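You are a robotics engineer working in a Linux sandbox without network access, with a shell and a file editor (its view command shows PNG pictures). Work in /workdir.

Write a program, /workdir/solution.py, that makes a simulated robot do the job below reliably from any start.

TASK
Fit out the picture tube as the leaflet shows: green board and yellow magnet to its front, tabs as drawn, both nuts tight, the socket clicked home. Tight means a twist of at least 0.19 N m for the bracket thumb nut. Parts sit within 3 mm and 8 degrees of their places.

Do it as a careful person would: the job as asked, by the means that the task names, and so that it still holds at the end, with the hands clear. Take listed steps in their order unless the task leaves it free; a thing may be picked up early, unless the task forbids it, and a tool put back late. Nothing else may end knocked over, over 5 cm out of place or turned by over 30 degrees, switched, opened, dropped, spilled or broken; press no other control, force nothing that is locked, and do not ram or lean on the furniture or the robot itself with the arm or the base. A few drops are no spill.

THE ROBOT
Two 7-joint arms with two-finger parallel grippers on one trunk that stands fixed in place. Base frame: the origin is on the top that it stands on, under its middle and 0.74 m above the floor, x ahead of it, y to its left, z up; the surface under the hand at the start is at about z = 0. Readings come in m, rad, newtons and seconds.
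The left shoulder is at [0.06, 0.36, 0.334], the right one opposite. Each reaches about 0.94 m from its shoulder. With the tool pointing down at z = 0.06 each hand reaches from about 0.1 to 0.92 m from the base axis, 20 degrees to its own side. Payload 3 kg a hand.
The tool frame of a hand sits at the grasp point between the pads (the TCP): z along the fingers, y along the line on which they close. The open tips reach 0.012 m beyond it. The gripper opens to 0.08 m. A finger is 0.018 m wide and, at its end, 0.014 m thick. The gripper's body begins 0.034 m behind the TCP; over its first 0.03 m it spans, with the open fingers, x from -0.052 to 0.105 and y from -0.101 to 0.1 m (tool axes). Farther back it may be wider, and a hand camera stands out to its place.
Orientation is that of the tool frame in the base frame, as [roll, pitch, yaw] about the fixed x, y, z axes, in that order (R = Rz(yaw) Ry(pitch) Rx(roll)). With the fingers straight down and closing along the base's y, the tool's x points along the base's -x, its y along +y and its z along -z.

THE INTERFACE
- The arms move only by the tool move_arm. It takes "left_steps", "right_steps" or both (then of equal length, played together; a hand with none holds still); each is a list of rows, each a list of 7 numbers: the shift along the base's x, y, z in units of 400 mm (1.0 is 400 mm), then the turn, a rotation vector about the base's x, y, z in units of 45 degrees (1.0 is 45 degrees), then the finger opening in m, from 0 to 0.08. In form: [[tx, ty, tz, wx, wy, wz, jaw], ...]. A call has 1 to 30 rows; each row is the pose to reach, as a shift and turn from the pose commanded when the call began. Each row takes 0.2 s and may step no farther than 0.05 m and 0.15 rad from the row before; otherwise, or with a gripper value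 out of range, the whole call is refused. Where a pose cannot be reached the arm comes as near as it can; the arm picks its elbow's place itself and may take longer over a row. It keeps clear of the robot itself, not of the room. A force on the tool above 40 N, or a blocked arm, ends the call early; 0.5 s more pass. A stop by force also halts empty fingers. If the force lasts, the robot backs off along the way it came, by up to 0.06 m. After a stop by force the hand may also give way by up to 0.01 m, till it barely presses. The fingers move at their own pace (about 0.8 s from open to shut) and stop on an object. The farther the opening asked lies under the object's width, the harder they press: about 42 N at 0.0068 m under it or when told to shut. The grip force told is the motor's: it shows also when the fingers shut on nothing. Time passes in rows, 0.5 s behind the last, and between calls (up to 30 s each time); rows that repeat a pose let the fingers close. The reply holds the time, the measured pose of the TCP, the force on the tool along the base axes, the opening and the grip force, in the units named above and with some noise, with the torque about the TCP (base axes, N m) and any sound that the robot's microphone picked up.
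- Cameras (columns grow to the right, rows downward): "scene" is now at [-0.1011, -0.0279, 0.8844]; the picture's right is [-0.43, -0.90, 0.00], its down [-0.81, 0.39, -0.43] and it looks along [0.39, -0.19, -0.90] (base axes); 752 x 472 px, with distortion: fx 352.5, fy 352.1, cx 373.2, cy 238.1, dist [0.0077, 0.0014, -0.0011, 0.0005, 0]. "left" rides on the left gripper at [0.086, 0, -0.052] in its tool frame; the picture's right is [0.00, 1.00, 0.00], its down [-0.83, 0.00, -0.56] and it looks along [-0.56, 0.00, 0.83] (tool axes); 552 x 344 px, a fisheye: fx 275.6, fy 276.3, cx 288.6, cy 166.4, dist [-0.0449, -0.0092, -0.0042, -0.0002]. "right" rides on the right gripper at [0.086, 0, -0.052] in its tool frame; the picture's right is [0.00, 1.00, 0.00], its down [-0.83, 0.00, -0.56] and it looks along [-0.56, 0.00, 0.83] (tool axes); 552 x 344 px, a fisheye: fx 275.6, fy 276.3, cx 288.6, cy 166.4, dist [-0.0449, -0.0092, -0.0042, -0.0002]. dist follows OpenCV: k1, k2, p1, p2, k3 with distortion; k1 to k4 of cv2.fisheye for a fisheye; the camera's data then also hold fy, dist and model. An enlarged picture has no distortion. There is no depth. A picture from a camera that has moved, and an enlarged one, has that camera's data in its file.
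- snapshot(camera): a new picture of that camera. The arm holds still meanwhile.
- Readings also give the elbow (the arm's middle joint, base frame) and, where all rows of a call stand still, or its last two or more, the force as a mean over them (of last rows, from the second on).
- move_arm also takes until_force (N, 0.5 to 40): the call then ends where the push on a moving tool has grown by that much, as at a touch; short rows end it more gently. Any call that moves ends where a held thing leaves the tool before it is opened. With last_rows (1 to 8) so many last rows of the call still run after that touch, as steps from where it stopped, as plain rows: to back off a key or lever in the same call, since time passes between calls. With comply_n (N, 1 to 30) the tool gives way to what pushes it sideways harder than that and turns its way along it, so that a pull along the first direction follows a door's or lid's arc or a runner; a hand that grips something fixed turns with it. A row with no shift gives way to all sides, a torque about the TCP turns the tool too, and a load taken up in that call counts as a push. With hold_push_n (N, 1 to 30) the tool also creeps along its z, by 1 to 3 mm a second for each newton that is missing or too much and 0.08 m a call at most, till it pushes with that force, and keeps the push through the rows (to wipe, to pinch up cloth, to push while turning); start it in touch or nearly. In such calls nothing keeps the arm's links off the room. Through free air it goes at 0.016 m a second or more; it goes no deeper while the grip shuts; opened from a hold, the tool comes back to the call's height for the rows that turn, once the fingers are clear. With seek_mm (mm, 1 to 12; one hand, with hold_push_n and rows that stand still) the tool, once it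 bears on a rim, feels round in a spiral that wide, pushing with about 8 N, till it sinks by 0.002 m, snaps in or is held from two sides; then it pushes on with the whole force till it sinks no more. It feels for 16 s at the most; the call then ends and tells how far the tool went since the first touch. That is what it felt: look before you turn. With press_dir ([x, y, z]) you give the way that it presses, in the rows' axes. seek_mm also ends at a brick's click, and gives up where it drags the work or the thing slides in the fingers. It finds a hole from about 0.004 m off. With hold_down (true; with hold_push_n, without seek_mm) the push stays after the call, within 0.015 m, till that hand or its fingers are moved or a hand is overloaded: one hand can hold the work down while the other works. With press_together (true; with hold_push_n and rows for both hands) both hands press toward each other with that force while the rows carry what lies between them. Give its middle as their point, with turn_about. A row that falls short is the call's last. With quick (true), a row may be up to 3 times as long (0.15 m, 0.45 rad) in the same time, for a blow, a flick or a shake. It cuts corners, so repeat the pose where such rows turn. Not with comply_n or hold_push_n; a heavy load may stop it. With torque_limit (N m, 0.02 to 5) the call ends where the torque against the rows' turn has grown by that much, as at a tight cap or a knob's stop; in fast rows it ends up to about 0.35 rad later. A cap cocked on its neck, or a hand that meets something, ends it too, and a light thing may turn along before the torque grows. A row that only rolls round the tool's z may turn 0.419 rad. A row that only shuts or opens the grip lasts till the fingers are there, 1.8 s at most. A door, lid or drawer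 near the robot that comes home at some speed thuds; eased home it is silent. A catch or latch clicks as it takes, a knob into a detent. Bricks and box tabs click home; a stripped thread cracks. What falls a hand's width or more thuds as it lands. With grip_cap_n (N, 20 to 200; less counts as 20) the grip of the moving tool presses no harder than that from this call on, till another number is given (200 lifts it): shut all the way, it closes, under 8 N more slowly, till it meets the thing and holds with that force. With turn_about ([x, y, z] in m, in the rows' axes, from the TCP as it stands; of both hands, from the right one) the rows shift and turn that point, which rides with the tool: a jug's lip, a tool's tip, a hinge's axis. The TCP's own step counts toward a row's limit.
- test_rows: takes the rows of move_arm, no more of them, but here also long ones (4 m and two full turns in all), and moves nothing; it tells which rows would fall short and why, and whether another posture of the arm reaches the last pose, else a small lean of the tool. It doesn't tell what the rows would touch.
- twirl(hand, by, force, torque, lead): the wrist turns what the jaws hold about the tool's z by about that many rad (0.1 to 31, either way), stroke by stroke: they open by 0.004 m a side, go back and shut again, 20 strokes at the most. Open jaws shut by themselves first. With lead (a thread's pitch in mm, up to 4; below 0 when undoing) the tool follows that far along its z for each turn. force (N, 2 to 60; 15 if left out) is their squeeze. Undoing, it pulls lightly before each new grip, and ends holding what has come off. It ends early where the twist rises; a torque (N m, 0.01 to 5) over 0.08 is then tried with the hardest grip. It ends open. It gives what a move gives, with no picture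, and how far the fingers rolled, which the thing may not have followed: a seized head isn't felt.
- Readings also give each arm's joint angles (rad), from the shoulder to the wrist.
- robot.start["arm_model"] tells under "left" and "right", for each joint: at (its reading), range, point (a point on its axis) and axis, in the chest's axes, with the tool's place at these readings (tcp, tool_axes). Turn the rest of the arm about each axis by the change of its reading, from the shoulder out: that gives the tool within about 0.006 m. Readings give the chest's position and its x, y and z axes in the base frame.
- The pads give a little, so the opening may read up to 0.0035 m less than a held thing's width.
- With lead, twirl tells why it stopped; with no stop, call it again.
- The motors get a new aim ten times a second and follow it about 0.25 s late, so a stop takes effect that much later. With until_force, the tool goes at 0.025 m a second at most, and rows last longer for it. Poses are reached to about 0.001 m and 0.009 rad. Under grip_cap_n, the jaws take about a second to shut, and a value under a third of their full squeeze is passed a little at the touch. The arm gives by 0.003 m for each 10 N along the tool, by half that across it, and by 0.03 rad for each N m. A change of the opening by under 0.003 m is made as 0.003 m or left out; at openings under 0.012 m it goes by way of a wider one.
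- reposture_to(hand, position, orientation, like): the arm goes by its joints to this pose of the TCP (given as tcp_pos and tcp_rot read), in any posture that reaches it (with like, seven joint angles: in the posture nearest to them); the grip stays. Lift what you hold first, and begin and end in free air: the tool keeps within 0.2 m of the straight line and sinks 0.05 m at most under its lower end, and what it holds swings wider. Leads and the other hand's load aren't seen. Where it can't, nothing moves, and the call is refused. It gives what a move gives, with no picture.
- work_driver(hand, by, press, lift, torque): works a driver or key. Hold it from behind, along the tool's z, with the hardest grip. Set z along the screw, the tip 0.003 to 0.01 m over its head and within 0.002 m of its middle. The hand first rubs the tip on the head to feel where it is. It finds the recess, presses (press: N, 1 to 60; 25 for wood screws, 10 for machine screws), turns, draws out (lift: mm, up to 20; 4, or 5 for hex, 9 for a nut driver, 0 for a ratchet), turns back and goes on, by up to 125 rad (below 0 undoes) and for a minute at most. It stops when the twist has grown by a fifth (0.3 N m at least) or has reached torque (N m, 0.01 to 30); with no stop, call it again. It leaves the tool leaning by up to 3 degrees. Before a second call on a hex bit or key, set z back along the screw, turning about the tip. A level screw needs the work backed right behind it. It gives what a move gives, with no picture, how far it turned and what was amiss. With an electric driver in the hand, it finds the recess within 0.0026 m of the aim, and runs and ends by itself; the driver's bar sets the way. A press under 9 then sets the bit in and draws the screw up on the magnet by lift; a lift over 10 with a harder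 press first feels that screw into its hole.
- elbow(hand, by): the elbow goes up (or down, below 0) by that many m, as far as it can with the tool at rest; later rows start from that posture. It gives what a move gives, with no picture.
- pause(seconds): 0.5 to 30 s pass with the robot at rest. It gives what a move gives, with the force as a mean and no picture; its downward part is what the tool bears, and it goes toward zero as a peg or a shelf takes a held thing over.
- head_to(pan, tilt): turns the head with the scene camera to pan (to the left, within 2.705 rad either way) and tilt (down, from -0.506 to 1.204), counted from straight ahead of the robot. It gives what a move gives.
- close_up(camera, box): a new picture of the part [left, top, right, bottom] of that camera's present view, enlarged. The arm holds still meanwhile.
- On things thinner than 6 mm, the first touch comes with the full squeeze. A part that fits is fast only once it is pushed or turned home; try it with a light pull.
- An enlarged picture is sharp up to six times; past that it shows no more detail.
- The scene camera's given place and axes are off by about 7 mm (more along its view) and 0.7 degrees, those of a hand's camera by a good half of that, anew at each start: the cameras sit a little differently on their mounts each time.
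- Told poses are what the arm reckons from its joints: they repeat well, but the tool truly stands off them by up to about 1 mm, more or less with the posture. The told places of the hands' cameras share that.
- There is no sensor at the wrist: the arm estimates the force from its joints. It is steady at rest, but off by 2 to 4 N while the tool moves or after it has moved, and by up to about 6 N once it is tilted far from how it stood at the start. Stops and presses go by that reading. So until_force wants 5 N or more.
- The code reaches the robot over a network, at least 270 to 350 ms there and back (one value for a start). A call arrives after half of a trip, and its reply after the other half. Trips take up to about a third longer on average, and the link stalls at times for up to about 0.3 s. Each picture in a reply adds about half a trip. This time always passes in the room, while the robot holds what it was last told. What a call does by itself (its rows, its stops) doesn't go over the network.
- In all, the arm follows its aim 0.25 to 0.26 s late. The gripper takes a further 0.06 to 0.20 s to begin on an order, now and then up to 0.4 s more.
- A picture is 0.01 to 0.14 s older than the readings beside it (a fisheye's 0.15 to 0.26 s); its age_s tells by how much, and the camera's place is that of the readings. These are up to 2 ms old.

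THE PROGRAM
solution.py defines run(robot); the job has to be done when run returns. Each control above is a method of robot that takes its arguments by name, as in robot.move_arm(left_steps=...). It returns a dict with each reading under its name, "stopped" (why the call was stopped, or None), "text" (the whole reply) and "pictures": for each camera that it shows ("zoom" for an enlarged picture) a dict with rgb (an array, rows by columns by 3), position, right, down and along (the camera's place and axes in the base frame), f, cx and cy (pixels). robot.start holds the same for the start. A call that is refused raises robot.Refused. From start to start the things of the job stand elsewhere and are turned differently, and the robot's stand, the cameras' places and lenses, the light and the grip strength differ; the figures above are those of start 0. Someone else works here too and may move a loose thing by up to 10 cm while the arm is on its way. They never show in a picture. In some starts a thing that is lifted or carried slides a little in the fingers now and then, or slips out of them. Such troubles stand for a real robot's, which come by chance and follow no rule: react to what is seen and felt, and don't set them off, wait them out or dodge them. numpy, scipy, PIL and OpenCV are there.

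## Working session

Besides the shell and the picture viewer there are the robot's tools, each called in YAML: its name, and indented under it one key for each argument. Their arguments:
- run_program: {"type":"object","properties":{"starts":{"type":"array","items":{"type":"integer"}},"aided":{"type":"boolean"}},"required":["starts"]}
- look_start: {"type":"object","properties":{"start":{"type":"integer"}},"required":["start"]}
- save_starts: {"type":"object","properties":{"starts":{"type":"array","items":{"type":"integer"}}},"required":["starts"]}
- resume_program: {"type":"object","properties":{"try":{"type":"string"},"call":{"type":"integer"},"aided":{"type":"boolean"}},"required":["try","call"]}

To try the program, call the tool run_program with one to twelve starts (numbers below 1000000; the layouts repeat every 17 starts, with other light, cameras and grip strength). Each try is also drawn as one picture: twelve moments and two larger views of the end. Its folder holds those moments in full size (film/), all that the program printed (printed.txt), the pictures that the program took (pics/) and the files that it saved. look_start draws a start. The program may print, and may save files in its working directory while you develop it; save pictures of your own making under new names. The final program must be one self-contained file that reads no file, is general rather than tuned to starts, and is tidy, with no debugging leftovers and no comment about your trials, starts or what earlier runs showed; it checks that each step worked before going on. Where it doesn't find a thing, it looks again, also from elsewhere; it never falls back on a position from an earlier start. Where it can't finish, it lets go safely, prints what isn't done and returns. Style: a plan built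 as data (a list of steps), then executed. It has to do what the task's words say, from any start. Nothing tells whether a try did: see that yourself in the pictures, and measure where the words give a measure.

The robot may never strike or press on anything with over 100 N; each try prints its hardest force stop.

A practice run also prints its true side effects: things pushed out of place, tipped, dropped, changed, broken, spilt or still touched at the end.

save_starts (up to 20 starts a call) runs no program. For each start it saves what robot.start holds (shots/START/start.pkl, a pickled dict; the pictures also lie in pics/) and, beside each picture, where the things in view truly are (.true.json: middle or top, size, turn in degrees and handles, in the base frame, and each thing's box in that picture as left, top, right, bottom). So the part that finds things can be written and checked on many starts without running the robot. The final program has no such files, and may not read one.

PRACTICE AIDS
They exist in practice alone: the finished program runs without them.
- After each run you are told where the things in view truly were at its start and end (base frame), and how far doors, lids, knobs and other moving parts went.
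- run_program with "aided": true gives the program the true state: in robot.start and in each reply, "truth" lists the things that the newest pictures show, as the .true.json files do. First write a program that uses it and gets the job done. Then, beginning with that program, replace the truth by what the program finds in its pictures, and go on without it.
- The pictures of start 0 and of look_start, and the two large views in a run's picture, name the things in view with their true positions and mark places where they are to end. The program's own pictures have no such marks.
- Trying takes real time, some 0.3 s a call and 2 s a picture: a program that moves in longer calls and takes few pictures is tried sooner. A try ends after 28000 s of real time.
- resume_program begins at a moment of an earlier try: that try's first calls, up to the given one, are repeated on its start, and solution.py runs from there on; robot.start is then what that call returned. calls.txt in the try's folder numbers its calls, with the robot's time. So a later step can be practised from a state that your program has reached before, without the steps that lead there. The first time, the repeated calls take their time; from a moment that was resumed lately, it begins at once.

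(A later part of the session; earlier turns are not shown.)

```bash
cd /workdir; cat src/b_kin.py
```

```text
# ---------------------------------------------------------------- the arm's shape

UPPER_ARM, FOREARM, ELBOW_OFFSET, WRIST_OFFSET, WRIST_TO_TCP = 0.316, 0.384, 0.0825, 0.088, 0.207
LINKS = [(0, 0, 0), (0, 0, -1), (0, UPPER_ARM, 1), (ELBOW_OFFSET, 0, 1), (-ELBOW_OFFSET, FOREARM, -1),
         (0, 0, 1), (WRIST_OFFSET, 0, 1)]                   # offset, length and twist in quarter turns
BALLS = np.array([                                          # link, centre in that link's frame, radius
    (0, 0, 0, -.16, .058), (0, 0, -.01, -.11, .06), (0, 0, -.04, -.06, .058), (0, 0, -.03, 0, .056),
    (0, 0, -.075, 0, .056), (1, 0, 0, .03, .056), (1, 0, 0, .075, .056), (1, 0, -.06, .04, .058),
    (1, 0, -.11, .01, .06), (1, 0, -.16, 0, .058), (2, 0, 0, -.1, .06), (2, .02, .02, -.055, .055),
    (2, .0825, .02, 0, .055), (2, .0825, .058, 0, .054), (3, 0, 0, .02, .055), (3, 0, 0, .058, .054),
    (3, -.06, .055, .02, .055), (3, -.0825, .1, 0, .06), (4, 0, 0, -.23, .06), (4, 0, .03, -.18, .05),
    (4, 0, .07, -.13, .035), (4, 0, .085, -.08, .035), (4, 0, .08, 0, .052), (4, 0, .03, 0, .052),
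    (5, 0, 0, .005, .05), (5, .045, 0, 0, .048), (5, .088, .035, 0, .047), (5, .088, -.01, 0, .047),
    (6, 0, 0, .075, .046)])
BALL_LINK, BALL_RADIUS = BALLS[:, 0].astype(int), BALLS[:, 4]
PALM = 0.034                                                # from the TCP back to the gripper's body
SELF_GAP = 0.022                                            # what the arm itself keeps from the robot's body
PAD_MIDDLE = 0.003                                          # from the TCP on to the middle of the pads


def box_points(xs, ys, zs, step):
    """Points on the surface of a box."""
    axes = [np.linspace(a, b, max(2, int(np.ceil(abs(b - a) / step)) + 1)) for a, b in (xs, ys, zs)]
    grid = np.stack(np.meshgrid(*axes, indexing="ij"), -1)
    outer = np.ones(grid.shape[:3], bool)
    outer[1:-1, 1:-1, 1:-1] = False
    return grid[outer]


HAND_BOXES = np.array([[(-.032, .032), (-.102, .102), (-.058, -PALM)], [(-.032, .032), (-.102, .102), (-.115, -.08)],
                       [(-.052, -.036), (-.016, .016), (-.11, -.044)], [(.074, .108), (-.015, .015), (-.08, -.044)],
                       [(.035, .085), (-.007, .007), (-.12, -.085)]])
HAND_BODY = np.vstack([box_points(*box, step) for box, step in zip(HAND_BOXES, (.0125, .035, .016, .016, .02))])
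FINGER = np.vstack([box_points((-.009, .009), (0, .014), (-.006, .011), .009),
                    box_points((-.0105, .0105), (.008, .027), (-.03, -.02), .011)])


def hand_points(jaw, load=None):
    """Points on the hand, and on what it holds, in the tool frame."""
    finger = FINGER + (0, jaw / 2, 0)
    return np.vstack([HAND_BODY, finger, finger * (1, -1, 1)] + ([] if load is None else [load]))


class Kinematics:
    """Joint readings to poses and back, for one arm."""

    def __init__(self, start, hand):
        model = start["arm_model"][hand]
        side = 1 if hand == "right" else -1
        self.shoulder = np.array(model["point"][0]) + start["chest position"]
        self.low, self.high = np.array(model["range"]).T
        self.sign = np.array([side, 1, side, -1, side, -1, side])
        self.zero = np.array([0, 0, 0, 0, 0, np.pi, 0])
        self.mount, self.flange = pose(self.shoulder), level((0, 0, WRIST_TO_TCP), np.pi)
        self.joints = [pose((offset, 0, 0), (twist * np.pi / 2, 0, 0)) for offset, _, twist in LINKS]

    def frames(self, joints):
        """The seven link frames and the tool frame, for each row of joint readings."""
        angles = np.atleast_2d(joints) * self.sign + self.zero
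        T, out = self.mount, []
        for (_, length, _), joint, angle in zip(LINKS, self.joints, angles.T):
            spin = np.tile(np.eye(4), (len(angle), 1, 1))
            spin[:, 0, 0] = spin[:, 1, 1] = np.cos(angle)
            spin[:, 1, 0], spin[:, 0, 1], spin[:, 2, 3] = np.sin(angle), -np.sin(angle), length
            T = T @ joint @ spin
            out.append(T)
        return np.stack(out + [T @ self.flange], 1)

    def tool(self, joints):
        return self.frames(joints)[0, 7]

    def margin(self, joints):
        return np.minimum(joints - self.low, self.high - joints).min(-1)

    def postures(self, T):
        """Postures within the joints' ranges that put the tool at T: closest together where the range runs out."""
        def dot(a, b):
            return (a * b).sum(-1)

        def mix(angle, a, b):
            return np.cos(angle)[:, None] * a + np.sin(angle)[:, None] * b

        upper, fore = np.hypot(UPPER_ARM, ELBOW_OFFSET), np.hypot(FOREARM, ELBOW_OFFSET)
        bends = np.arctan2(ELBOW_OFFSET, UPPER_ARM), np.arctan2(ELBOW_OFFSET, FOREARM)
        t7 = np.arange(self.low[6], self.high[6], 0.008) * self.sign[6]
        x6, y6 = mix(t7, -T[:3, 0], T[:3, 1]), -T[:3, 2]
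        reach = T[:3, 3] + WRIST_TO_TCP * y6 - WRIST_OFFSET * x6 - self.shoulder
        d = np.sqrt(dot(reach, reach))
        out = []
        with np.errstate(invalid="ignore"):
            t4 = np.arccos((upper ** 2 + fore ** 2 - d ** 2) / (2 * upper * fore)) - np.pi - sum(bends)
            cone = np.arccos((fore ** 2 + d ** 2 - upper ** 2) / (2 * fore * d)) + bends[1]
            a, b = dot(x6, reach) / d, dot(y6, reach) / d
            for branch in (1, -1):
                t6 = (np.arctan2(a, b) + branch * np.arccos(np.cos(cone) / np.hypot(a, b)) + 1) % (2 * np.pi) - 1
                z5, x5 = mix(t6, y6, x6), mix(t6, x6, -y6)
                x4 = dot(reach, z5)[:, None] * z5 - reach
                x4 /= np.sqrt(dot(x4, x4))[:, None]
                t5 = np.arctan2(-dot(x4, np.cross(z5, x5)), dot(x4, x5))
                x3, z3 = mix(t4, x4, -z5), mix(t4, z5, x4)
                for flip in (1, -1):
                    t1, t2 = np.arctan2(flip * z3[:, 1], flip * z3[:, 0]), flip * np.arccos(z3[:, 2])
                    ahead = np.c_[np.cos(t1), np.sin(t1), 0 * t1]
                    t3 = np.arctan2(dot(x3, np.cross(UP, ahead)), dot(x3, mix(t2, ahead, -UP)))
                    out.append((np.c_[t1, t2, t3, t4, t5, t6, t7] - self.zero) * self.sign)
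            out = np.vstack(out)
            out = out[self.margin(out) > 0.01]
        way = np.cumsum(abs(np.diff(out, axis=0, prepend=9)).max(1) / np.clip(self.margin(out), 0.03, 0.2))
        return out[np.diff(way.astype(int), prepend=-1) > 0]


# ---------------------------------------------------------------- the room

class Pillar:
    """An upright cylinder that stands on the bench."""

    def __init__(self, centre, radius, top):
        self.centre, self.radius, self.top = np.array(centre[:2], float), radius, top

    def distance(self, p):
        return np.maximum(np.hypot(p[..., 0] - self.centre[0], p[..., 1] - self.centre[1]) - self.radius,
                          p[..., 2] - self.top)


class Block:
    """A box that stands on the bench; `slope` leans its -x face back by that much for each metre up."""

    def __init__(self, centre, azimuth, half, top, slope=0.0):
        self.centre, self.half, self.top, self.slope = np.array(centre[:2], float), half, top, slope
        self.cos, self.sin, self.radius = np.cos(azimuth), np.sin(azimuth), np.hypot(*half)

    def distance(self, p):
        dx, dy = p[..., 0] - self.centre[0], p[..., 1] - self.centre[1]
        x, y = dx * self.cos + dy * self.sin, dy * self.cos - dx * self.sin
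        face = (self.slope * p[..., 2] - x - self.half[0]) / np.hypot(1, self.slope)
        return np.maximum(np.maximum(face, x - self.half[0]), np.maximum(abs(y) - self.half[1], p[..., 2] - self.top))


def nearest(obstacles, points, radii=0.0, within=0.06):
    """For each row of points, the least gap to the obstacles, up to `within`."""
    gap = np.full(len(points), within)
    flat, reach = points.reshape(-1, 3), within + np.max(radii)
    low, high = flat.min(0) - reach, flat.max(0) + reach
    for o in obstacles:
        if o.top > low[2] and np.all(o.centre + o.radius > low[:2]) and np.all(o.centre - o.radius < high[:2]):
            gap = np.minimum(gap, (o.distance(points) - radii).min(1))
    return gap


class Space:
    """Gaps between the right arm and the room or the robot, and paths that keep them."""

    def __init__(self, kin):
        self.kin, self.random = kin, np.random.default_rng(1)
        foot = kin.shoulder[:2]
        self.body = [Pillar(foot, .068, .14), Block(foot - (.068, 0), 0, (.078, .082), .02),
                     Block(foot - (.07, 0), 0, (.07, .07), .14), Block(foot * (1, -1) + (.1, 0), 0, (.35, .12), 1.1),
                     Pillar((0, 0), .032, .02), Block((-.04, 0), 0, (.076, .01), .088), Pillar((-.02, 0), .03, 1.1)]
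        self.room = []

    def hand_gaps(self, tools, hand):
        """For each tool pose, the hand's least gaps to the room and to the robot's fixed body, and its height."""
        points = hand @ tools[:, :3, :3].transpose(0, 2, 1) + tools[:, None, :3, 3]
        room = np.minimum(nearest(self.room, points), points[:, :len(HAND_BODY), 2].min(1) + .003)
        return room, nearest(self.body, points), points[..., 2].min(1)

    def arm_gaps(self, joints):
        """For each posture, the links' least gaps to the room and to the robot."""
        F = self.kin.frames(joints)
        balls = (F[:, BALL_LINK, :3, :3] @ BALLS[:, 1:4, None])[..., 0] + F[:, BALL_LINK][..., :3, 3]
        moving, outer, inner = BALL_LINK >= 2, BALL_LINK >= 4, BALL_LINK <= 1
        room = np.minimum(nearest(self.room, balls[:, moving], BALL_RADIUS[moving]),
                          (balls[:, moving, 2] - BALL_RADIUS[moving]).min(1))
        apart = np.linalg.norm(balls[:, outer, None] - balls[:, None, inner], axis=-1)
        own = np.minimum(nearest(self.body, balls[:, moving], BALL_RADIUS[moving]),
                         (apart - BALL_RADIUS[outer, None] - BALL_RADIUS[inner]).min((1, 2)))
        near = inner | (BALL_LINK == 4)
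        local = (balls[:, near] - F[:, 7, None, :3, 3]) @ F[:, 7, :3, :3]
        outside = np.maximum(HAND_BOXES[:, :, 0] - local[:, :, None], local[:, :, None] - HAND_BOXES[:, :, 1])
        apart = np.linalg.norm(np.maximum(outside, 0), axis=-1).min(2) - BALL_RADIUS[near]
        return room, np.minimum(own, apart.min(1))

    def gaps(self, joints, hand):
        """Least gaps to the room and to the robot, and the height of the hand's lowest point."""
        room, own, height = self.hand_gaps(self.kin.frames(joints)[:, 7], hand)
        return (*np.minimum((room, own), self.arm_gaps(joints)), height)

    def path(self, start, goal, hand):
        """Postures from start to goal with free straight joint moves between them, or None."""
        ends = np.array(self.gaps([start, goal], hand)).min(1)
        floor = np.array([0, SELF_GAP, 0])
        need = np.minimum((.018, .033, .03), ends - 0.2 * abs(ends - floor) - 0.5 * MM)
        lean = min(np.cos(55 * DEG), -self.kin.frames([start, goal])[:, 7, 2, 2].max() - 0.02)

        def free(a, b):
            q = np.linspace(a, b, int(abs(b - a).max() / 0.035) + 2)[1:]
            for some in (q[::-5], q):
                if (-self.kin.frames(some)[:, 7, 2, 2]).min() < lean:
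                    return False
                if np.any(np.array(self.gaps(some, hand)).min(1) < need):
                    return False
            return True

        if free(start, goal):
            return [start, goal]
        trees = [[(start, None)], [(goal, None)]]
        for k in range(900):
            aim = self.sample(start, goal, k)
            reached = []
            for tree in (trees[k % 2], trees[1 - k % 2]):
                node = min(tree, key=lambda n: joint_distance(n[0], aim))
                for _ in range(8):
                    span = abs(aim - node[0]).max()
                    q = node[0] + (aim - node[0]) * min(1, 0.4 / max(span, 1e-9))
                    if span < 1e-9 or not free(node[0], q):
                        break
                    node = (q, node)
                    tree.append(node)
                reached.append(node)
                if len(reached) == 1:
                    aim = node[0]
            if abs(reached[0][0] - reached[1][0]).max() < 1e-9:
                halves = [unroll(n) for n in (reached if k % 2 == 0 else reached[::-1])]
                return self.shorten(halves[0][::-1] + halves[1][1:], free)
        return None

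    def sample(self, start, goal, k):
        """A posture to grow the search toward: mostly one with the tool down, above the way."""
        a, b = self.kin.tool(start), self.kin.tool(goal)
        t = self.random.choice([0, 1, self.random.random()])
        between, spread = start + t * (goal - start), min(0.2, 0.04 + k * 0.002)
        if k % 4 < 3:
            place = a[:3, 3] + t * (b[:3, 3] - a[:3, 3]) + self.random.normal(0, spread, 3) * (1, 1, 0)
            place[2] += self.random.uniform(0, 0.25)
            T = self.kin.tool(between) if k % 4 else tool_pose(place, self.random.uniform(-np.pi, np.pi))
            q = self.kin.postures(pose(place, self.random.normal(0, 0.2, 3)) @ pose(-T[:3, 3]) @ T)
            q = q[self.kin.margin(q) > 0.04]
            if len(q):
                return q[np.argmin(joint_distance(q, between) + self.random.uniform(0, 8 * spread, len(q)))]
        return np.clip(between + self.random.normal(0, 4 * spread, 7), self.kin.low + 0.04, self.kin.high - 0.04)

    def shorten(self, path, free):
        for _ in range(2):
            short, i = [path[0]], 0
            while i < len(path) - 1:
                i = next(j for j in range(len(path) - 1, i, -1) if j == i + 1 or free(path[i], path[j]))
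                short.append(path[i])
            path = [q for a, b in zip(short, short[1:]) for q in np.linspace(a, b, 4, endpoint=False)] + short[-1:]
            path.reverse()
        return short[::-1]


def joint_distance(a, b):
    return np.linalg.norm((a - b) * (1, 1, 1, 1, .7, .7, .35), axis=-1)


def unroll(node):
    return [] if node is None else [node[0]] + unroll(node[1])
```

```bash
cd /workdir; cat src/c_arm.py; cat src/d_parts.py
```

```text
# ---------------------------------------------------------------- driving the arm

class Arm:
    """The right arm: its last readings, straight moves, and free moves by its joints."""

    def __init__(self, robot):
        self.robot = robot
        self.kin = Kinematics(robot.start, "right")
        self.space = Space(self.kin)
        self.jaw, self.load = 0.08, None
        self.note(robot.start)

    def note(self, reply):
        self.T = pose(reply["right_tcp_pos"], Rotation.from_euler("xyz", reply["right_tcp_rot"]).as_rotvec())
        self.joints = np.array(reply["right_joint angles"])
        self.width, self.force = reply["right_width"], np.array(reply["right_contact_force"])
        self.stopped, self.text = reply["stopped"], reply["text"]
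        return reply

    def play(self, rows, **options):
        """Run rows of (shift, turn, opening), given from the present pose."""
        steps = [[*map(float, np.r_[np.array(shift) / 0.4, np.array(turn) / (np.pi / 4), jaw])]
                 for shift, turn, jaw in rows]
        self.jaw = rows[-1][2]
        return self.note(self.robot.move_arm(right_steps=steps, **options))

    def glide(self, goal, jaw=None, step=0.03, settle=0, **options):
        """Move the tool in a straight line to the pose `goal`."""
        shift, turn = goal[:3, 3] - self.T[:3, 3], turn_between(self.T, goal)
        n = int(np.clip(np.ceil(max(np.linalg.norm(shift) / step, np.linalg.norm(turn) / 0.12)), 1, 30 - settle))
        parts = [*np.arange(1, n + 1) / n] + [1] * settle
        return self.play([(shift * t, turn * t, self.jaw if jaw is None else jaw) for t in parts], **options)

    def nudge(self, shift, **options):
        return self.glide(shifted(self.T, shift), **options)

    def set_jaw(self, opening, **options):
        return self.play([((0, 0, 0), (0, 0, 0), opening)] * 2, **options)

    def hop(self, joints, splits=2):
        """One move by the joints; where it is refused, it is tried in halves."""
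        T = self.kin.tool(joints)
        try:
            self.note(self.robot.reposture_to(hand="right", position=T[:3, 3].tolist(), like=joints.tolist(),
                                              orientation=Rotation.from_matrix(T[:3, :3]).as_euler("xyz").tolist()))
        except self.robot.Refused:
            if not splits:
                raise
            self.hop((self.joints + joints) / 2, splits - 1)
            if not self.stopped:
                self.hop(joints, splits - 1)

    def hops(self, a, b):
        """Cut a straight joint move into hops on which the tool keeps near a straight line."""
        way = self.kin.frames(np.linspace(a, b, 9))[:, 7, :3, 3]
        bow = np.linalg.norm(way - np.linspace(way[0], way[-1], 9), axis=1).max()
        if bow < 0.08 and min(way[0, 2], way[-1, 2]) - way[:, 2].min() < 0.02 and abs(b - a)[:6].max() < 1.7:
            return [b]
        return self.hops(a, (a + b) / 2) + self.hops((a + b) / 2, b)

    def travel(self, goal):
        """Go to the posture `goal` through free air; after a touch, go back and give that way up."""
        for _ in range(5):
            path = self.space.path(self.joints, goal, hand_points(max(self.jaw, self.width), self.load))
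            if path is None:
                break
            try:
                for q in [q for a, b in zip(path, path[1:]) for q in self.hops(a, b)]:
                    before = self.joints
                    self.hop(q)
                    if self.stopped:
                        self.hop(before)
                        raise Bumped("the arm was stopped on its way")
                    if abs(self.joints - q).max() > 0.3:
                        break
                else:
                    return
            except self.robot.Refused:
                continue
        raise NoWay("no free way for the arm")

    def course(self, poses, hand, near=None, keep=3):
        """The easiest postures at the first of `poses` from which the others follow smoothly: [(score, joints)].

        The score is the least room that the way leaves to the joints' ends, the robot and the things around.
        """
        room, own, _ = self.space.hand_gaps(np.array(poses), hand)
        limit, layers = min(0.2, (room.min() - .0015) * 25, (own.min() - SELF_GAP) * 11), []
        for T in poses:
            q = self.kin.postures(T) if limit > 0 else []
            if not len(q):
                return []
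            room, own = self.space.arm_gaps(q)
            layers.append((q, np.minimum(np.min([(room - .006) * 7, (own - SELF_GAP) * 11, self.kin.margin(q)], 0), limit)))
        q, score = layers[-1]
        for before, here in layers[-2::-1]:
            close = abs(before[:, None] - q[None]).max(-1) < 0.5
            q, score = before, np.minimum(here, np.where(close, score, -1).max(1))
        q, score = q[score > 0], score[score > 0]
        score = score + 0.1 * self.kin.margin(q)
        if near is not None:
            score = score - 0.012 * joint_distance(q, near)
        found = []
        for k in np.argsort(-score):
            if len(found) < keep and all(joint_distance(q[k], other) > 1 for _, other in found):
                found.append((score[k], q[k]))
        return found

    def reach(self, poses):
        """Go to the first of `poses`, in a posture from which the others can follow."""
        for _, joints in self.course(poses, hand_points(max(self.jaw, self.width)), self.joints):
            try:
                return self.travel(joints)
            except NoWay:
                continue
        raise NoWay("the arm can't get there")


# ---------------------------------------------------------------- the things

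@dataclass(frozen=True)
class Part:
    """A part's frame sits in the middle of its underside, with x along its tab, board, magnet or length."""
    name: str
    radius: float                   # half the width at which it is gripped
    height: float
    nose: tuple = None              # what stands out along x: (reach, half width)
    foot: float = 0.0               # radius at the underside, where that is wider
    grip_height: float = 0.0        # least height of the pads' middle over the underside
    symmetry: int = 0               # how many turns look alike; 0 where any does
    lies_at: float = 0.0            # height of the underside where it is laid out
    free: float = np.pi             # how far the closing line may turn from square to the nose
    entry: float = .172             # height at which its underside meets the tube

    def opening(self):
        return 2 * self.radius + .016

    def outline(self):
        """Points on the part, in its own frame."""
        if self is BRACKET:
            return box_points((-.078, .078), (-.019, .019), (0, self.height), .02)
        rim = np.array([heading(a) for a in np.arange(12) * np.pi / 6])
        points = [rim * max(self.radius, self.foot), rim * self.radius + UP * self.height]
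        if self.nose:
            points.append(box_points((self.radius, self.nose[0]), (-self.nose[1], self.nose[1]), (0, self.height), 1))
        return np.vstack(points)

    def obstacles(self, T):
        top = T[2, 3] + self.height
        if self is BRACKET:
            return [Block(T[:3, 3], azimuth_of(T[:3, 0]), (.078, .019), top)]
        found = [Pillar(T[:3, 3], max(self.radius, self.foot), top)]
        if self.nose:
            middle = apply(T, np.array([self.nose[0] / 2, 0, 0]))
            found.append(Block(middle, azimuth_of(T[:3, 0]), (self.nose[0] / 2, self.nose[1]), top))
        return found


CUSHION = Part("rubber cushion ring", .021, .008)
YOKE = Part("deflection yoke", .023, .032, nose=(.028, .012), foot=.027, grip_height=.027, symmetry=1, free=38 * DEG)
BRACKET = Part("yoke bracket", .019, .005, grip_height=.005, symmetry=2, lies_at=.014, free=DEG)
NUT = Part("bracket thumb nut", .013, .014, grip_height=.012, entry=.129)
RED = Part("red centring ring", .017, .008, nose=(.031, .005), symmetry=1, free=44 * DEG)
BLUE = Part("blue centring ring", .017, .008, nose=(.031, .005), symmetry=1, free=44 * DEG)
MAGNET = Part("focus magnet", .0225, .014)
TRAP = Part("ion trap", .0145, .010, nose=(.0255, .008), symmetry=1, free=26 * DEG)
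SOCKET = Part("neck socket", .013, .018, grip_height=.016, symmetry=8)

# The tube's frame sits on the bench under the neck, with x to its front.
STAND = (-.055, .061, .080)         # back, front and half width
NECK_RADIUS, CAP_TOP, PIN_TOP = .010, .164, .172
POST_SPAN, POST_TOP, STUD_TOP = .066, .108, .130
HOVER = .06                         # how far over a part the hand comes and goes


def tube_obstacles(T, stack=()):
    """The tube on its stand; `stack` lists the fitted parts as (part, pose)."""
    turn, centre = azimuth_of(T[:3, 0]), T[:3, 3]
    found = [Block(centre, turn, (.058, .080), .008), Block(centre, turn, (.044, .057), .038),
             Block(centre, turn, (.034, .044), .055), Pillar(centre, .022, .068),
             Pillar(centre, NECK_RADIUS, CAP_TOP), Pillar(centre, .006, PIN_TOP)]
    for side in (-1, 1):
        post = apply(T, np.array([0, side * POST_SPAN, 0]))
        found += [Pillar(post, .0055, POST_TOP), Pillar(post, .003, STUD_TOP)]
    return found + [o for part, at in stack for o in part.obstacles(at)]


@dataclass(frozen=True)
class Grip:
    """How the tool stands on a part: the camera's side from the part's x, the lean, and the shift to that side."""
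    side: float
    lean: float
    slide: float = 0.0

    def pad_drop(self):
        """How far the pads' lowest corner hangs under their middle."""
        return .009 * (np.cos(self.lean) + abs(np.sin(self.lean)))

    def height_on(self, part):
        """Height of the pads' middle over the part's underside, with the whole hand clear of the bench."""
        body = (HAND_BODY - (0, 0, PAD_MIDDLE)) @ tool_pose((0, 0, 0), 0, self.lean)[2, :3]
        return max(part.grip_height, max(self.pad_drop() + .001, .002 - body.min()) - part.lies_at)

    def tool_on(self, part):
        """The tool's pose in the part's frame."""
        T = tool_pose(heading(self.side) * self.slide + UP * self.height_on(part), self.side, self.lean)
        return shifted(T, -PAD_MIDDLE * T[:3, 2])

    def suits(self, part):
        """Whether the pads get enough of the part, and keep off its tab, board or magnet."""
        overlap = part.height - self.height_on(part) + self.pad_drop()
        return overlap > .0045 and abs(wrap(self.side, np.pi)) <= part.free

    def lowest(self, part, seat):
        """How low the hand can bring the part's underside before the gripper's body nears the tube's pins."""
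        if part in (BRACKET, NUT):
            return seat
        palm = apply(self.tool_on(part), np.array([0, 0, -PALM]))
        over = palm[2] + (np.hypot(*palm[:2]) - .006) * np.tan(self.lean)
        return max(seat, PIN_TOP + .004 - over)
```

```bash
cd /workdir; cat src/g_plan.py; cat dev/log.py dev/mk.sh dev/common.py
```

```text
# ---------------------------------------------------------------- choosing grips

@dataclass
class Thing:
    """A part and where it was last seen."""
    part: Part
    T: np.ndarray


def alike(part, T):
    """The poses in which a part looks as it does at T."""
    n = part.symmetry or 12
    return [T @ level((0, 0, 0), k * 2 * np.pi / n) for k in range(n)]


class Grips:
    """Finds grips in which the arm can both take a part and bring it to its place."""

    def __init__(self, arm):
        self.arm = arm

    def score(self, tools, jaw, load=None):
        found = self.arm.course(tools, hand_points(jaw, load), keep=1)
        return found[0][0] if found else 0

    def at_bench(self, part, T, grip):
        tool = T @ grip.tool_on(part)
        return self.score([shifted(tool, UP * HOVER), shifted(tool, UP * HOVER / 2), tool], part.opening())

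    def at_tube(self, part, goal, grip):
        tool = goal @ grip.tool_on(part)
        heights = np.linspace(part.entry + .008, grip.lowest(part, goal[2, 3]) + .006, 3)
        return self.score([shifted(tool, UP * (z - goal[2, 3])) for z in heights], 2 * part.radius + .008)

    def for_tube(self, part, goal):
        """Grips that can fit a part at `goal`, each with its score and the goal's pose that goes with it."""
        if part is NUT:
            options = [(goal, Grip(0, 0))]
        elif part is BRACKET:
            options = [(T, Grip(0, lean * DEG, slide)) for T in alike(part, goal) for lean in (35, 40, 45)
                       for slide in (-.05, -.06)]
        else:
            toward = azimuth_of(self.arm.kin.shoulder - goal[:3, 3])
            sides = [wrap(toward + a * DEG - azimuth_of(goal[:3, 0])) for a in range(-60, 61, 15)]
            options = [(goal, Grip(side, lean * DEG)) for side in sides for lean in (35, 40, 45)]
            if part.symmetry != 1:
                options = [(goal @ level((0, 0, 0), g.side), replace(g, side=0)) for _, g in options]
        scored = [(self.at_tube(part, T, g), T, g) for T, g in options if g.suits(part)]
        return sorted([s for s in scored if s[0] > 0], key=lambda s: -s[0])

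    def direct(self, part, T, fits):
        """The best of `fits` in which the part can be taken from T: (score, pose to take it at, grip, goal)."""
        best, tried = (0, None, None, None), set()
        for fit, goal, grip in fits:
            if fit > best[0] and grip not in tried:
                tried.add(grip)
                for at in alike(part, T):
                    score = min(fit, self.at_bench(part, at, grip))
                    if score > best[0]:
                        best = (score, at, grip, goal)
        return best

    def by_way_of(self, part, T, fits, spots):
        """A grip and a spot to lay the part on, from where it can be fitted: (score, pose, grip, spot)."""
        takes = [(self.at_bench(part, T, grip) - 0.03 * grip.lean, grip)
                 for lean in (0, 20, 35, 50) for side in range(0, 360, 20)
                 for grip in [Grip(side * DEG, lean * DEG)] if grip.suits(part)]
        takes = sorted([t for t in takes if t[0] > 0], key=lambda t: -t[0])[:6]
        best = (0, None, None, None)
        for spot in spots:
            for turn in range(0, 360, 30):
                laid = level(spot, turn * DEG)
                for take, grip in takes:
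                    if take > best[0]:
                        score = min(take, self.at_bench(part, laid, grip))
                        if score > best[0]:
                            score = min(score, self.direct(part, laid, fits[:6])[0])
                        if score > best[0]:
                            best = (score, T, grip, laid)
                if best[0] > 0.9 * min([t[0] for t in takes[:1]] + [fits[0][0]]):
                    return best
        return best

# ---------------------------------------------------------------- development log
import pickle, time
np.set_printoptions(precision=4, suppress=True, linewidth=220)
import builtins
LOG=open('log.txt','w')
def log(*a,**k): builtins.print(*a,file=LOG,flush=True)
class Logged:
    def __init__(s, robot):
        s.r=robot; s.start=robot.start; s.Refused=robot.Refused; s.n=0; s.truth={}; s.tag=''; s.shots=[]; s.learn(robot.start)
    def learn(s,o):
        for t in o.get('truth') or []:
            k=t['name']
            if k=='bracket thumb nut':
                old=[q for q in s.truth if q.startswith(k)]
                near=[q for q in old if np.linalg.norm(np.subtract(s.truth[q]['centre'],t['centre']))<0.02]
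                k=near[0] if near else k+str(len(old))
            s.truth[k]=t
    def __getattr__(s,name):
        f=getattr(s.r,name)
        def call(**kw):
            t=time.time()
            try: o=f(**kw)
            except s.Refused as e:
                log('   REFUSED',name,str(e)[:200],np.round(kw.get('like',[]),2).tolist()); raise
            s.n+=1; s.learn(o)
            extra=[l for l in o['text'].split('\n') if not l.startswith(('left','right_','chest','head','time','right joints allow')) and 'of its own' not in l]
            if name in('snapshot','close_up'): log('   #%d %s %s'%(s.n,name,s.tag),flush=True)
            elif 'right_tcp_pos' in o:
                log('   #%d %s t=%.0f (%.1f) p=%s w=%.4f F=%s Tz=%s'%(s.n,name[:6],o['time_s'],time.time()-t,o['right_tcp_pos'],o['right_width'],o['right_contact_force'],o['right_ft_torque'][2]),*(['q=%s'%np.round(o['right_joint angles'],2).tolist()] if name=='reposture_to' else []),(o['stopped'] or '')[:110],*[e[:110] for e in extra if e!=o['stopped'] and 'stops so far' not in e],flush=True)
            return o
        return call
#!/bin/bash
# mk.sh extra files... -> solution.py
cd /workdir; cat src/[a-y]_*.py "$@" > solution.py; python3 -c "import ast;ast.parse(open('/workdir/solution.py').read())"
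import pickle,time,json,sys,os,glob
exec(''.join(open(f).read() for f in sorted(glob.glob('/workdir/src/[a-y]_*.py'))))
np.set_printoptions(precision=3,suppress=True,linewidth=200)
PARTS={p.name:p for p in (CUSHION,YOKE,BRACKET,NUT,RED,BLUE,MAGNET,TRAP,SOCKET)}
class Fake:
    class Refused(Exception): pass
    def __init__(s,n): s.start=pickle.load(open(f'/workdir/shots/{n}/start.pkl','rb'))
def part_pose(t):
    p=PARTS[t['name']]; az=(t['yaw']-(0 if p is BRACKET else 90))*DEG
    c=np.array(t['centre'],float); c[2]=t['foot_top_z'][0] if 'foot_top_z' in t else p.lies_at
    if p.nose: c-=heading(az)*(p.nose[0]-max(p.radius,p.foot))/2
    return level(c,az)
def truth(n):
    T={}
    for c in ['scene','right','left']:
        for t in json.load(open(f'/workdir/shots/{n}/pics/000_{c}.true.json'))['things']: T[(t['name'],tuple(t['centre']))]=t
    return list(T.values())
TY={0:-.4,1:-.25,2:-.45,3:-.4,4:-.25,5:-.35,6:-.4,7:-.35,8:-.35,9:-.35,10:-.4,11:-.35,12:-.35,13:-.45,14:-.35,15:-.45,16:-.35}
def fixed_room(things,ty):
    room=[Block((0.125,ty-0.323),0,(0.135,0.055),0.105),Block((0.15,ty-0.6),0,(0.1,0.2),0.11),Block((0.414,ty-0.565),0,(0.097,0.21),0.265,0.5)]
    for t in things:
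        if t['name']=='picture tube leaflet': room.append(Block(t['centre'],(t['yaw']+90)*DEG,(0.097,0.21),0.265,0.5))
        if t['name']=='bracket rest': room.append(Block(t['centre'],t['yaw']*DEG,(0.022,0.045),0.014))
    return room
def all_truth(n):
    """things of a layout"""
    return truth(n)
def load(f): return pickle.load(open(f,'rb'))
```

```bash
cd /workdir; cat dev/proto.py; cat dev/r4.py
```

```text
WALL=Block((1.24,-0.3),0,(0.5,1.5),1.5)
PARTS={p.name:p for p in (CUSHION,YOKE,BRACKET,NUT,RED,BLUE,MAGNET,TRAP,SOCKET)}
def part_pose(t):
    p=PARTS[t['name']]; az=(t['yaw']-(0 if p is BRACKET else 90))*DEG
    c=np.array(t['centre'],float); c[2]=t['foot_top_z'][0]
    if p.nose: c-=heading(az)*(p.nose[0]-max(p.radius,p.foot))/2
    return level(c,az)
def project(c,P):
    v=np.atleast_2d(P)-c['position']; x,y,z=v@c['right'],v@c['down'],v@c['along']
    r=np.hypot(x,y)+1e-12; t=np.arctan2(r,z); k=c['dist']
    d=t*(1+k[0]*t**2+k[1]*t**4+k[2]*t**6+k[3]*t**8)/r
    return np.c_[c['cx']+c['f']*x*d,c['cy']+c['fy']*y*d]
class Job:
    def __init__(s,robot):
        s.r=robot; s.arm=Arm(robot); s.G=Grips(s.arm); s.stack=[]; s.lens=None; s.fixed=[]; s.things=[]; s.log=[]
    def zoom(s,P,half,tag):
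        s.r.tag=tag
        if s.lens is None:
            c=s.r.snapshot(camera='right')['pictures']['right']; s.lens=c; s.Tl=s.arm.T
        c=s.lens; M=s.Tl@np.linalg.inv(s.arm.T); Q=apply(M,np.array(P,float))
        u=project(c,Q)[0]; h=min(171,c['f']*half/np.linalg.norm(Q-c['position'])); u=np.clip(u,[h,h],[552-h,344-h])
        o=s.r.close_up(camera='right',box=[float(x) for x in (u[0]-h,u[1]-h,u[0]+h,u[1]+h)])
        s.keep(o,tag); return o
    def keep(s,o,tag):
        pic=list(o['pictures'].values())[0]
        pickle.dump(dict(pic=pic,T=s.arm.T,tag=tag,truth=o.get('truth'),width=s.arm.width,joints=s.arm.joints),open('v%03d_%s.pkl'%(s.r.n,tag),'wb'))
    def snap(s,tag):
        s.r.tag=tag; o=s.r.snapshot(camera='right'); s.lens=o['pictures']['right']; s.Tl=s.arm.T; s.keep(o,tag)
    def room(s,without=None):
        s.arm.space.room=s.fixed+tube_obstacles(s.tube,s.stack)+[o for t in s.things if t is not without for o in t.part.obstacles(t.T)]
    def survey(s):
        st=s.r.start; A=s.arm
        d=np.array([0.42,0.36,0.35])-st['left_tcp_pos']; n=int(np.linalg.norm(d)/0.045)+1
        s.r.move_arm(left_steps=[[*map(float,d*(i+1)/n/0.4),0,0,0,0.08] for i in range(n)])
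        A.space.room=[WALL,Block((0.3,-0.3),0,(0.5,0.8),0.18),Block((0.6,-0.3),0,(0.16,0.8),0.27,0.5),Block((0.45,-0.95),0,(0.16,0.35),0.27,0.5)]
        for k,(p,az,lean) in enumerate([((0.30,-0.56,0.33),180,35),((0.28,-0.13,0.33),180,35),((0.55,-0.35,0.35),0,0)]):
            A.reach([tool_pose(p,az*DEG,lean*DEG)]); s.snap('survey%d'%k)
        tr=s.r.truth; c=tr['picture tube']['centre']; ty=c[1]; s.tube=level((0.257,ty,0),np.pi)
        s.things=[Thing(PARTS[t['name']],part_pose(t)) for t in tr.values() if t['name'] in PARTS]
        s.fixed=[WALL,Block((0.125,ty-0.323),0,(0.135,0.055),0.105),Block((0.15,ty-0.6),0,(0.1,0.2),0.11),Block((0.414,ty-0.565),0,(0.097,0.21),0.265,0.5),Block((0.564,ty+0.63),0,(0.097,0.21),0.265,0.5)]
        t=tr['picture tube leaflet']; s.fixed.append(Block(t['centre'],(t['yaw']+90)*DEG,(0.097,0.21),0.265,0.5))
        t=tr['bracket rest']; s.fixed.append(Block(t['centre'],t['yaw']*DEG,(0.022,0.045),0.014))
        print([t.part.name for t in s.things]); s.room()
    def take(s,th,at,grip):
        A=s.arm; part=th.part; tool=at@grip.tool_on(part); k=part.name.split()[-2]
        A.set_jaw(part.opening())
        s.room(); A.reach([shifted(tool,UP*HOVER),shifted(tool,UP*HOVER/2)]); s.room(th)
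        s.zoom(at[:3,3],0.1 if part is BRACKET else 0.045,'pre_'+k)
        A.glide(shifted(tool,UP*0.012)); A.glide(tool,until_force=10)
        A.set_jaw(0.0405 if part is CUSHION else 0)
        A.nudge(UP*HOVER); A.load=apply(np.linalg.inv(grip.tool_on(part)),part.outline())
        s.things=[t for t in s.things if t is not th]
    def lay(s,part,spot,grip):
        A=s.arm; tool=spot@grip.tool_on(part)
        A.reach([shifted(tool,UP*HOVER),shifted(tool,UP*HOVER/2)])
        A.glide(shifted(tool,UP*0.012)); A.glide(tool,until_force=8); A.set_jaw(part.opening()); A.load=None; A.nudge(UP*HOVER)
        th=Thing(part,spot); s.things.append(th); return th
    def fetch(s,part,goal):
        th=[t for t in s.things if t.part is part][0]; s.room(th); ty=s.tube[1,3]
        fits=s.G.for_tube(part,goal); d=s.G.direct(part,th.T,fits); print(part.name,'direct',d[0],d[2],fits[0][0])
        if d[0]<min(0.06,0.7*fits[0][0]) and part is not BRACKET:
            grid=np.array([(x,y,0) for x in np.arange(0.2,0.43,0.02) for y in np.arange(ty-0.25,ty+0.35,0.02)])
            gap=nearest(s.arm.space.room,grid[:,None],0,0.12); gap[np.hypot(grid[:,0]-.06,grid[:,1]+.36)<0.3]=0
            w=s.G.by_way_of(part,th.T,fits,[th.T[:3,3],grid[np.argmax(gap)]]); print(' by way',w[0],w[2])
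            if w[0]>d[0]:
                s.take(th,w[1],w[2]); th=s.lay(part,w[3],w[2]); s.room(th); d=s.G.direct(part,th.T,fits)
        s.take(th,d[1],d[2]); return d[2],d[3]
    def fit(s,part,z,a):
        A=s.arm; k=part.name.split()[-2]
        goal=s.tube@level((0,0,z),a*DEG)
        grip,goal=s.fetch(part,goal); tool=goal@grip.tool_on(part)
        at=lambda h: shifted(tool,UP*(h-z))
        low=grip.lowest(part,z)
        back=-heading(azimuth_of(tool[:3,0]))*(0.0 if part is BRACKET else part.radius+0.018)+(heading(azimuth_of(tool[:3,1]))*0.035 if part is BRACKET else 0)
        A.reach([shifted(at(part.entry+0.008),back),at(part.entry+0.008),at((part.entry+low)/2)])
        s.zoom(goal[:3,3]*(1,1,0)+UP*0.175+back/2,0.1 if part is BRACKET else 0.055,'beside_'+k)
        A.glide(at(part.entry+0.008))
        s.zoom(goal[:3,3]*(1,1,0)+UP*0.175,0.1 if part is BRACKET else 0.04,'over_'+k)
        A.glide(at(low-(0.004 if low==z else 0)),until_force=25 if part is SOCKET else 8,step=0.005)
        print('  underside at',A.T[2,3]-tool[2,3]+z,'low',low)
        s.zoom(goal[:3,3]*(1,1,0)+UP*low,0.1 if part is BRACKET else 0.04,'down_'+k)
        A.set_jaw(part.opening()); A.load=None
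        A.glide(at(part.entry+0.008))
        o=s.zoom(goal[:3,3],0.1 if part is BRACKET else 0.045,'done_'+k)
        print('  truth',[(t['centre'],t['yaw'],t['tilt'],t['foot_top_z']) for t in o['truth'] if t['name']==part.name])
        s.stack.append((part,goal)); s.room()

    def nut(s,side,z):
        A=s.arm; part=NUT; p=apply(s.tube,np.array([0,side*POST_SPAN,z])); goal=level(p,azimuth_of(p-s.tube[:3,3]))
        grip,goal=s.fetch(part,goal); tool=goal@grip.tool_on(part); at=lambda h: shifted(tool,UP*(h-z))
        A.reach([at(part.entry+0.005),at(z+0.008)])
        s.zoom(p*(1,1,0)+UP*0.13,0.04,'over_nut')
        A.glide(at(z),until_force=6,step=0.003); print('  underside at',A.T[2,3]-tool[2,3]+z)
        s.zoom(p*(1,1,0)+UP*0.13,0.04,'down_nut')
        A.load=None
        return at
def resumed(robot,n,stack):
    """a Job for a resumed try on layout n"""
    st=pickle.load(open('/workdir/shots/%d/start.pkl'%n,'rb')) if 'arm_model' not in robot.start else robot.start
    robot.start={**st,**robot.start}
    J=Job(Logged(robot)); ty={0:-.4,1:-.25,2:-.45,3:-.4,4:-.25,5:-.35,6:-.4,7:-.35,8:-.35,9:-.35,10:-.4,11:-.35,12:-.35,13:-.45,14:-.35,15:-.45,16:-.35}[n]
    J.tube=level((0.257,ty,0),np.pi)
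    J.fixed=[WALL,Block((0.125,ty-0.323),0,(0.135,0.055),0.105),Block((0.15,ty-0.6),0,(0.1,0.2),0.11),Block((0.414,ty-0.565),0,(0.097,0.21),0.265,0.5),Block((0.564,ty+0.63),0,(0.097,0.21),0.265,0.5),Block((0.56,ty+0.05),0,(0.11,0.21),0.265,0.5)]
    J.stack=[(p,J.tube@level((0,0,z),a*DEG)) for p,z,a in stack]; J.room(); J.arm.jaw=J.arm.width
    return J
def run(robot):
    J=Job(Logged(robot)); s=J; st=s.r.start; A=s.arm
    d=np.array([0.42,0.36,0.35])-st['left_tcp_pos']; n=int(np.linalg.norm(d)/0.045)+1
    s.r.move_arm(left_steps=[[*map(float,d*(i+1)/n/0.4),0,0,0,0.08] for i in range(n)])
    A.space.room=[WALL,Block((0.64,-0.3),0,(0.5,1.5),0.28)]
    for k,(p,az,lean) in enumerate([((0.30,y,0.35),180,26) for y in (-0.63,-0.43,-0.23,-0.03)]+[((0.56,y,0.35),0,0) for y in (-0.15,-0.55)]):
        A.reach([tool_pose(p,az*DEG,lean*DEG)]); s.snap('survey%d'%k)
        if k<4: s.keep(s.r.close_up(camera='right',box=[158,0,418,260]),'tile%d'%k)
    tr=s.r.truth; c=tr['picture tube']['centre']; ty=c[1]; s.tube=level((0.257,ty,0),np.pi)
    s.things=[Thing(PARTS[t['name']],part_pose(t)) for t in tr.values() if t['name'] in PARTS]
    s.fixed=[WALL,Block((0.125,ty-0.323),0,(0.135,0.055),0.105),Block((0.15,ty-0.6),0,(0.1,0.2),0.11),Block((0.414,ty-0.565),0,(0.097,0.21),0.265,0.5),Block((0.564,ty+0.63),0,(0.097,0.21),0.265,0.5)]
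    t=lf=tr['picture tube leaflet']; s.fixed.append(Block(t['centre'],(t['yaw']+90)*DEG,(0.097,0.21),0.265,0.5))
    t=tr['bracket rest']; s.fixed.append(Block(t['centre'],t['yaw']*DEG,(0.022,0.045),0.014))
    s.room(); pickle.dump(tr,open('truth.pkl','wb'))
    L=level(lf['centre'],(lf['yaw']+90)*DEG); P=apply(L,np.array([-0.075,-0.15,-0.085]))
    A.reach([tool_pose((P[0]-0.07,P[1],0.25),np.pi,10*DEG)]); s.zoom(P,0.07,'leaflet')
    toward=azimuth_of(A.kin.shoulder-s.tube[:3,3])
    for k,(a,l,d) in enumerate([(-60,35,.15),(0,45,.11),(60,35,.15)]):
        T=tool_pose((0,0,0),toward+a*DEG,l*DEG); cam=apply(T,np.array([.086,0,-.052])); ax=T[:3,:3]@np.array([-.56,0,.83])
        T[:3,3]=np.array([0.257,ty,0.164])-ax*d-cam
        A.reach([T]); s.zoom(np.array([0.257,ty,0.1]),0.095,'cal%d'%k)
    for th in sorted(s.things,key=lambda t:t.T[1,3]):
        part=th.part; s.room(th)
        takes=[(s.G.at_bench(part,th.T,g)-0.03*abs(g.lean-35*DEG),g) for lean in ((35,45) if part is BRACKET else (0,20,35,50,57)) for side in range(0,360,20) for g in [Grip(side*DEG,lean*DEG,-0.06 if part is BRACKET else 0)] if g.suits(part)]
        sc,grip=max(takes,key=lambda t:t[0]); log(part.name,sc,grip)
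        if sc<=0: continue
        tool=th.T@grip.tool_on(part); A.set_jaw(part.opening()); s.room()
        try: A.reach([shifted(tool,UP*HOVER),shifted(tool,UP*HOVER/2)])
        except NoWay as e: print('NOWAY',e); continue
        s.zoom(th.T[:3,3],0.1 if part is BRACKET else 0.05,'pre_'+part.name.replace(' ','-'))
```

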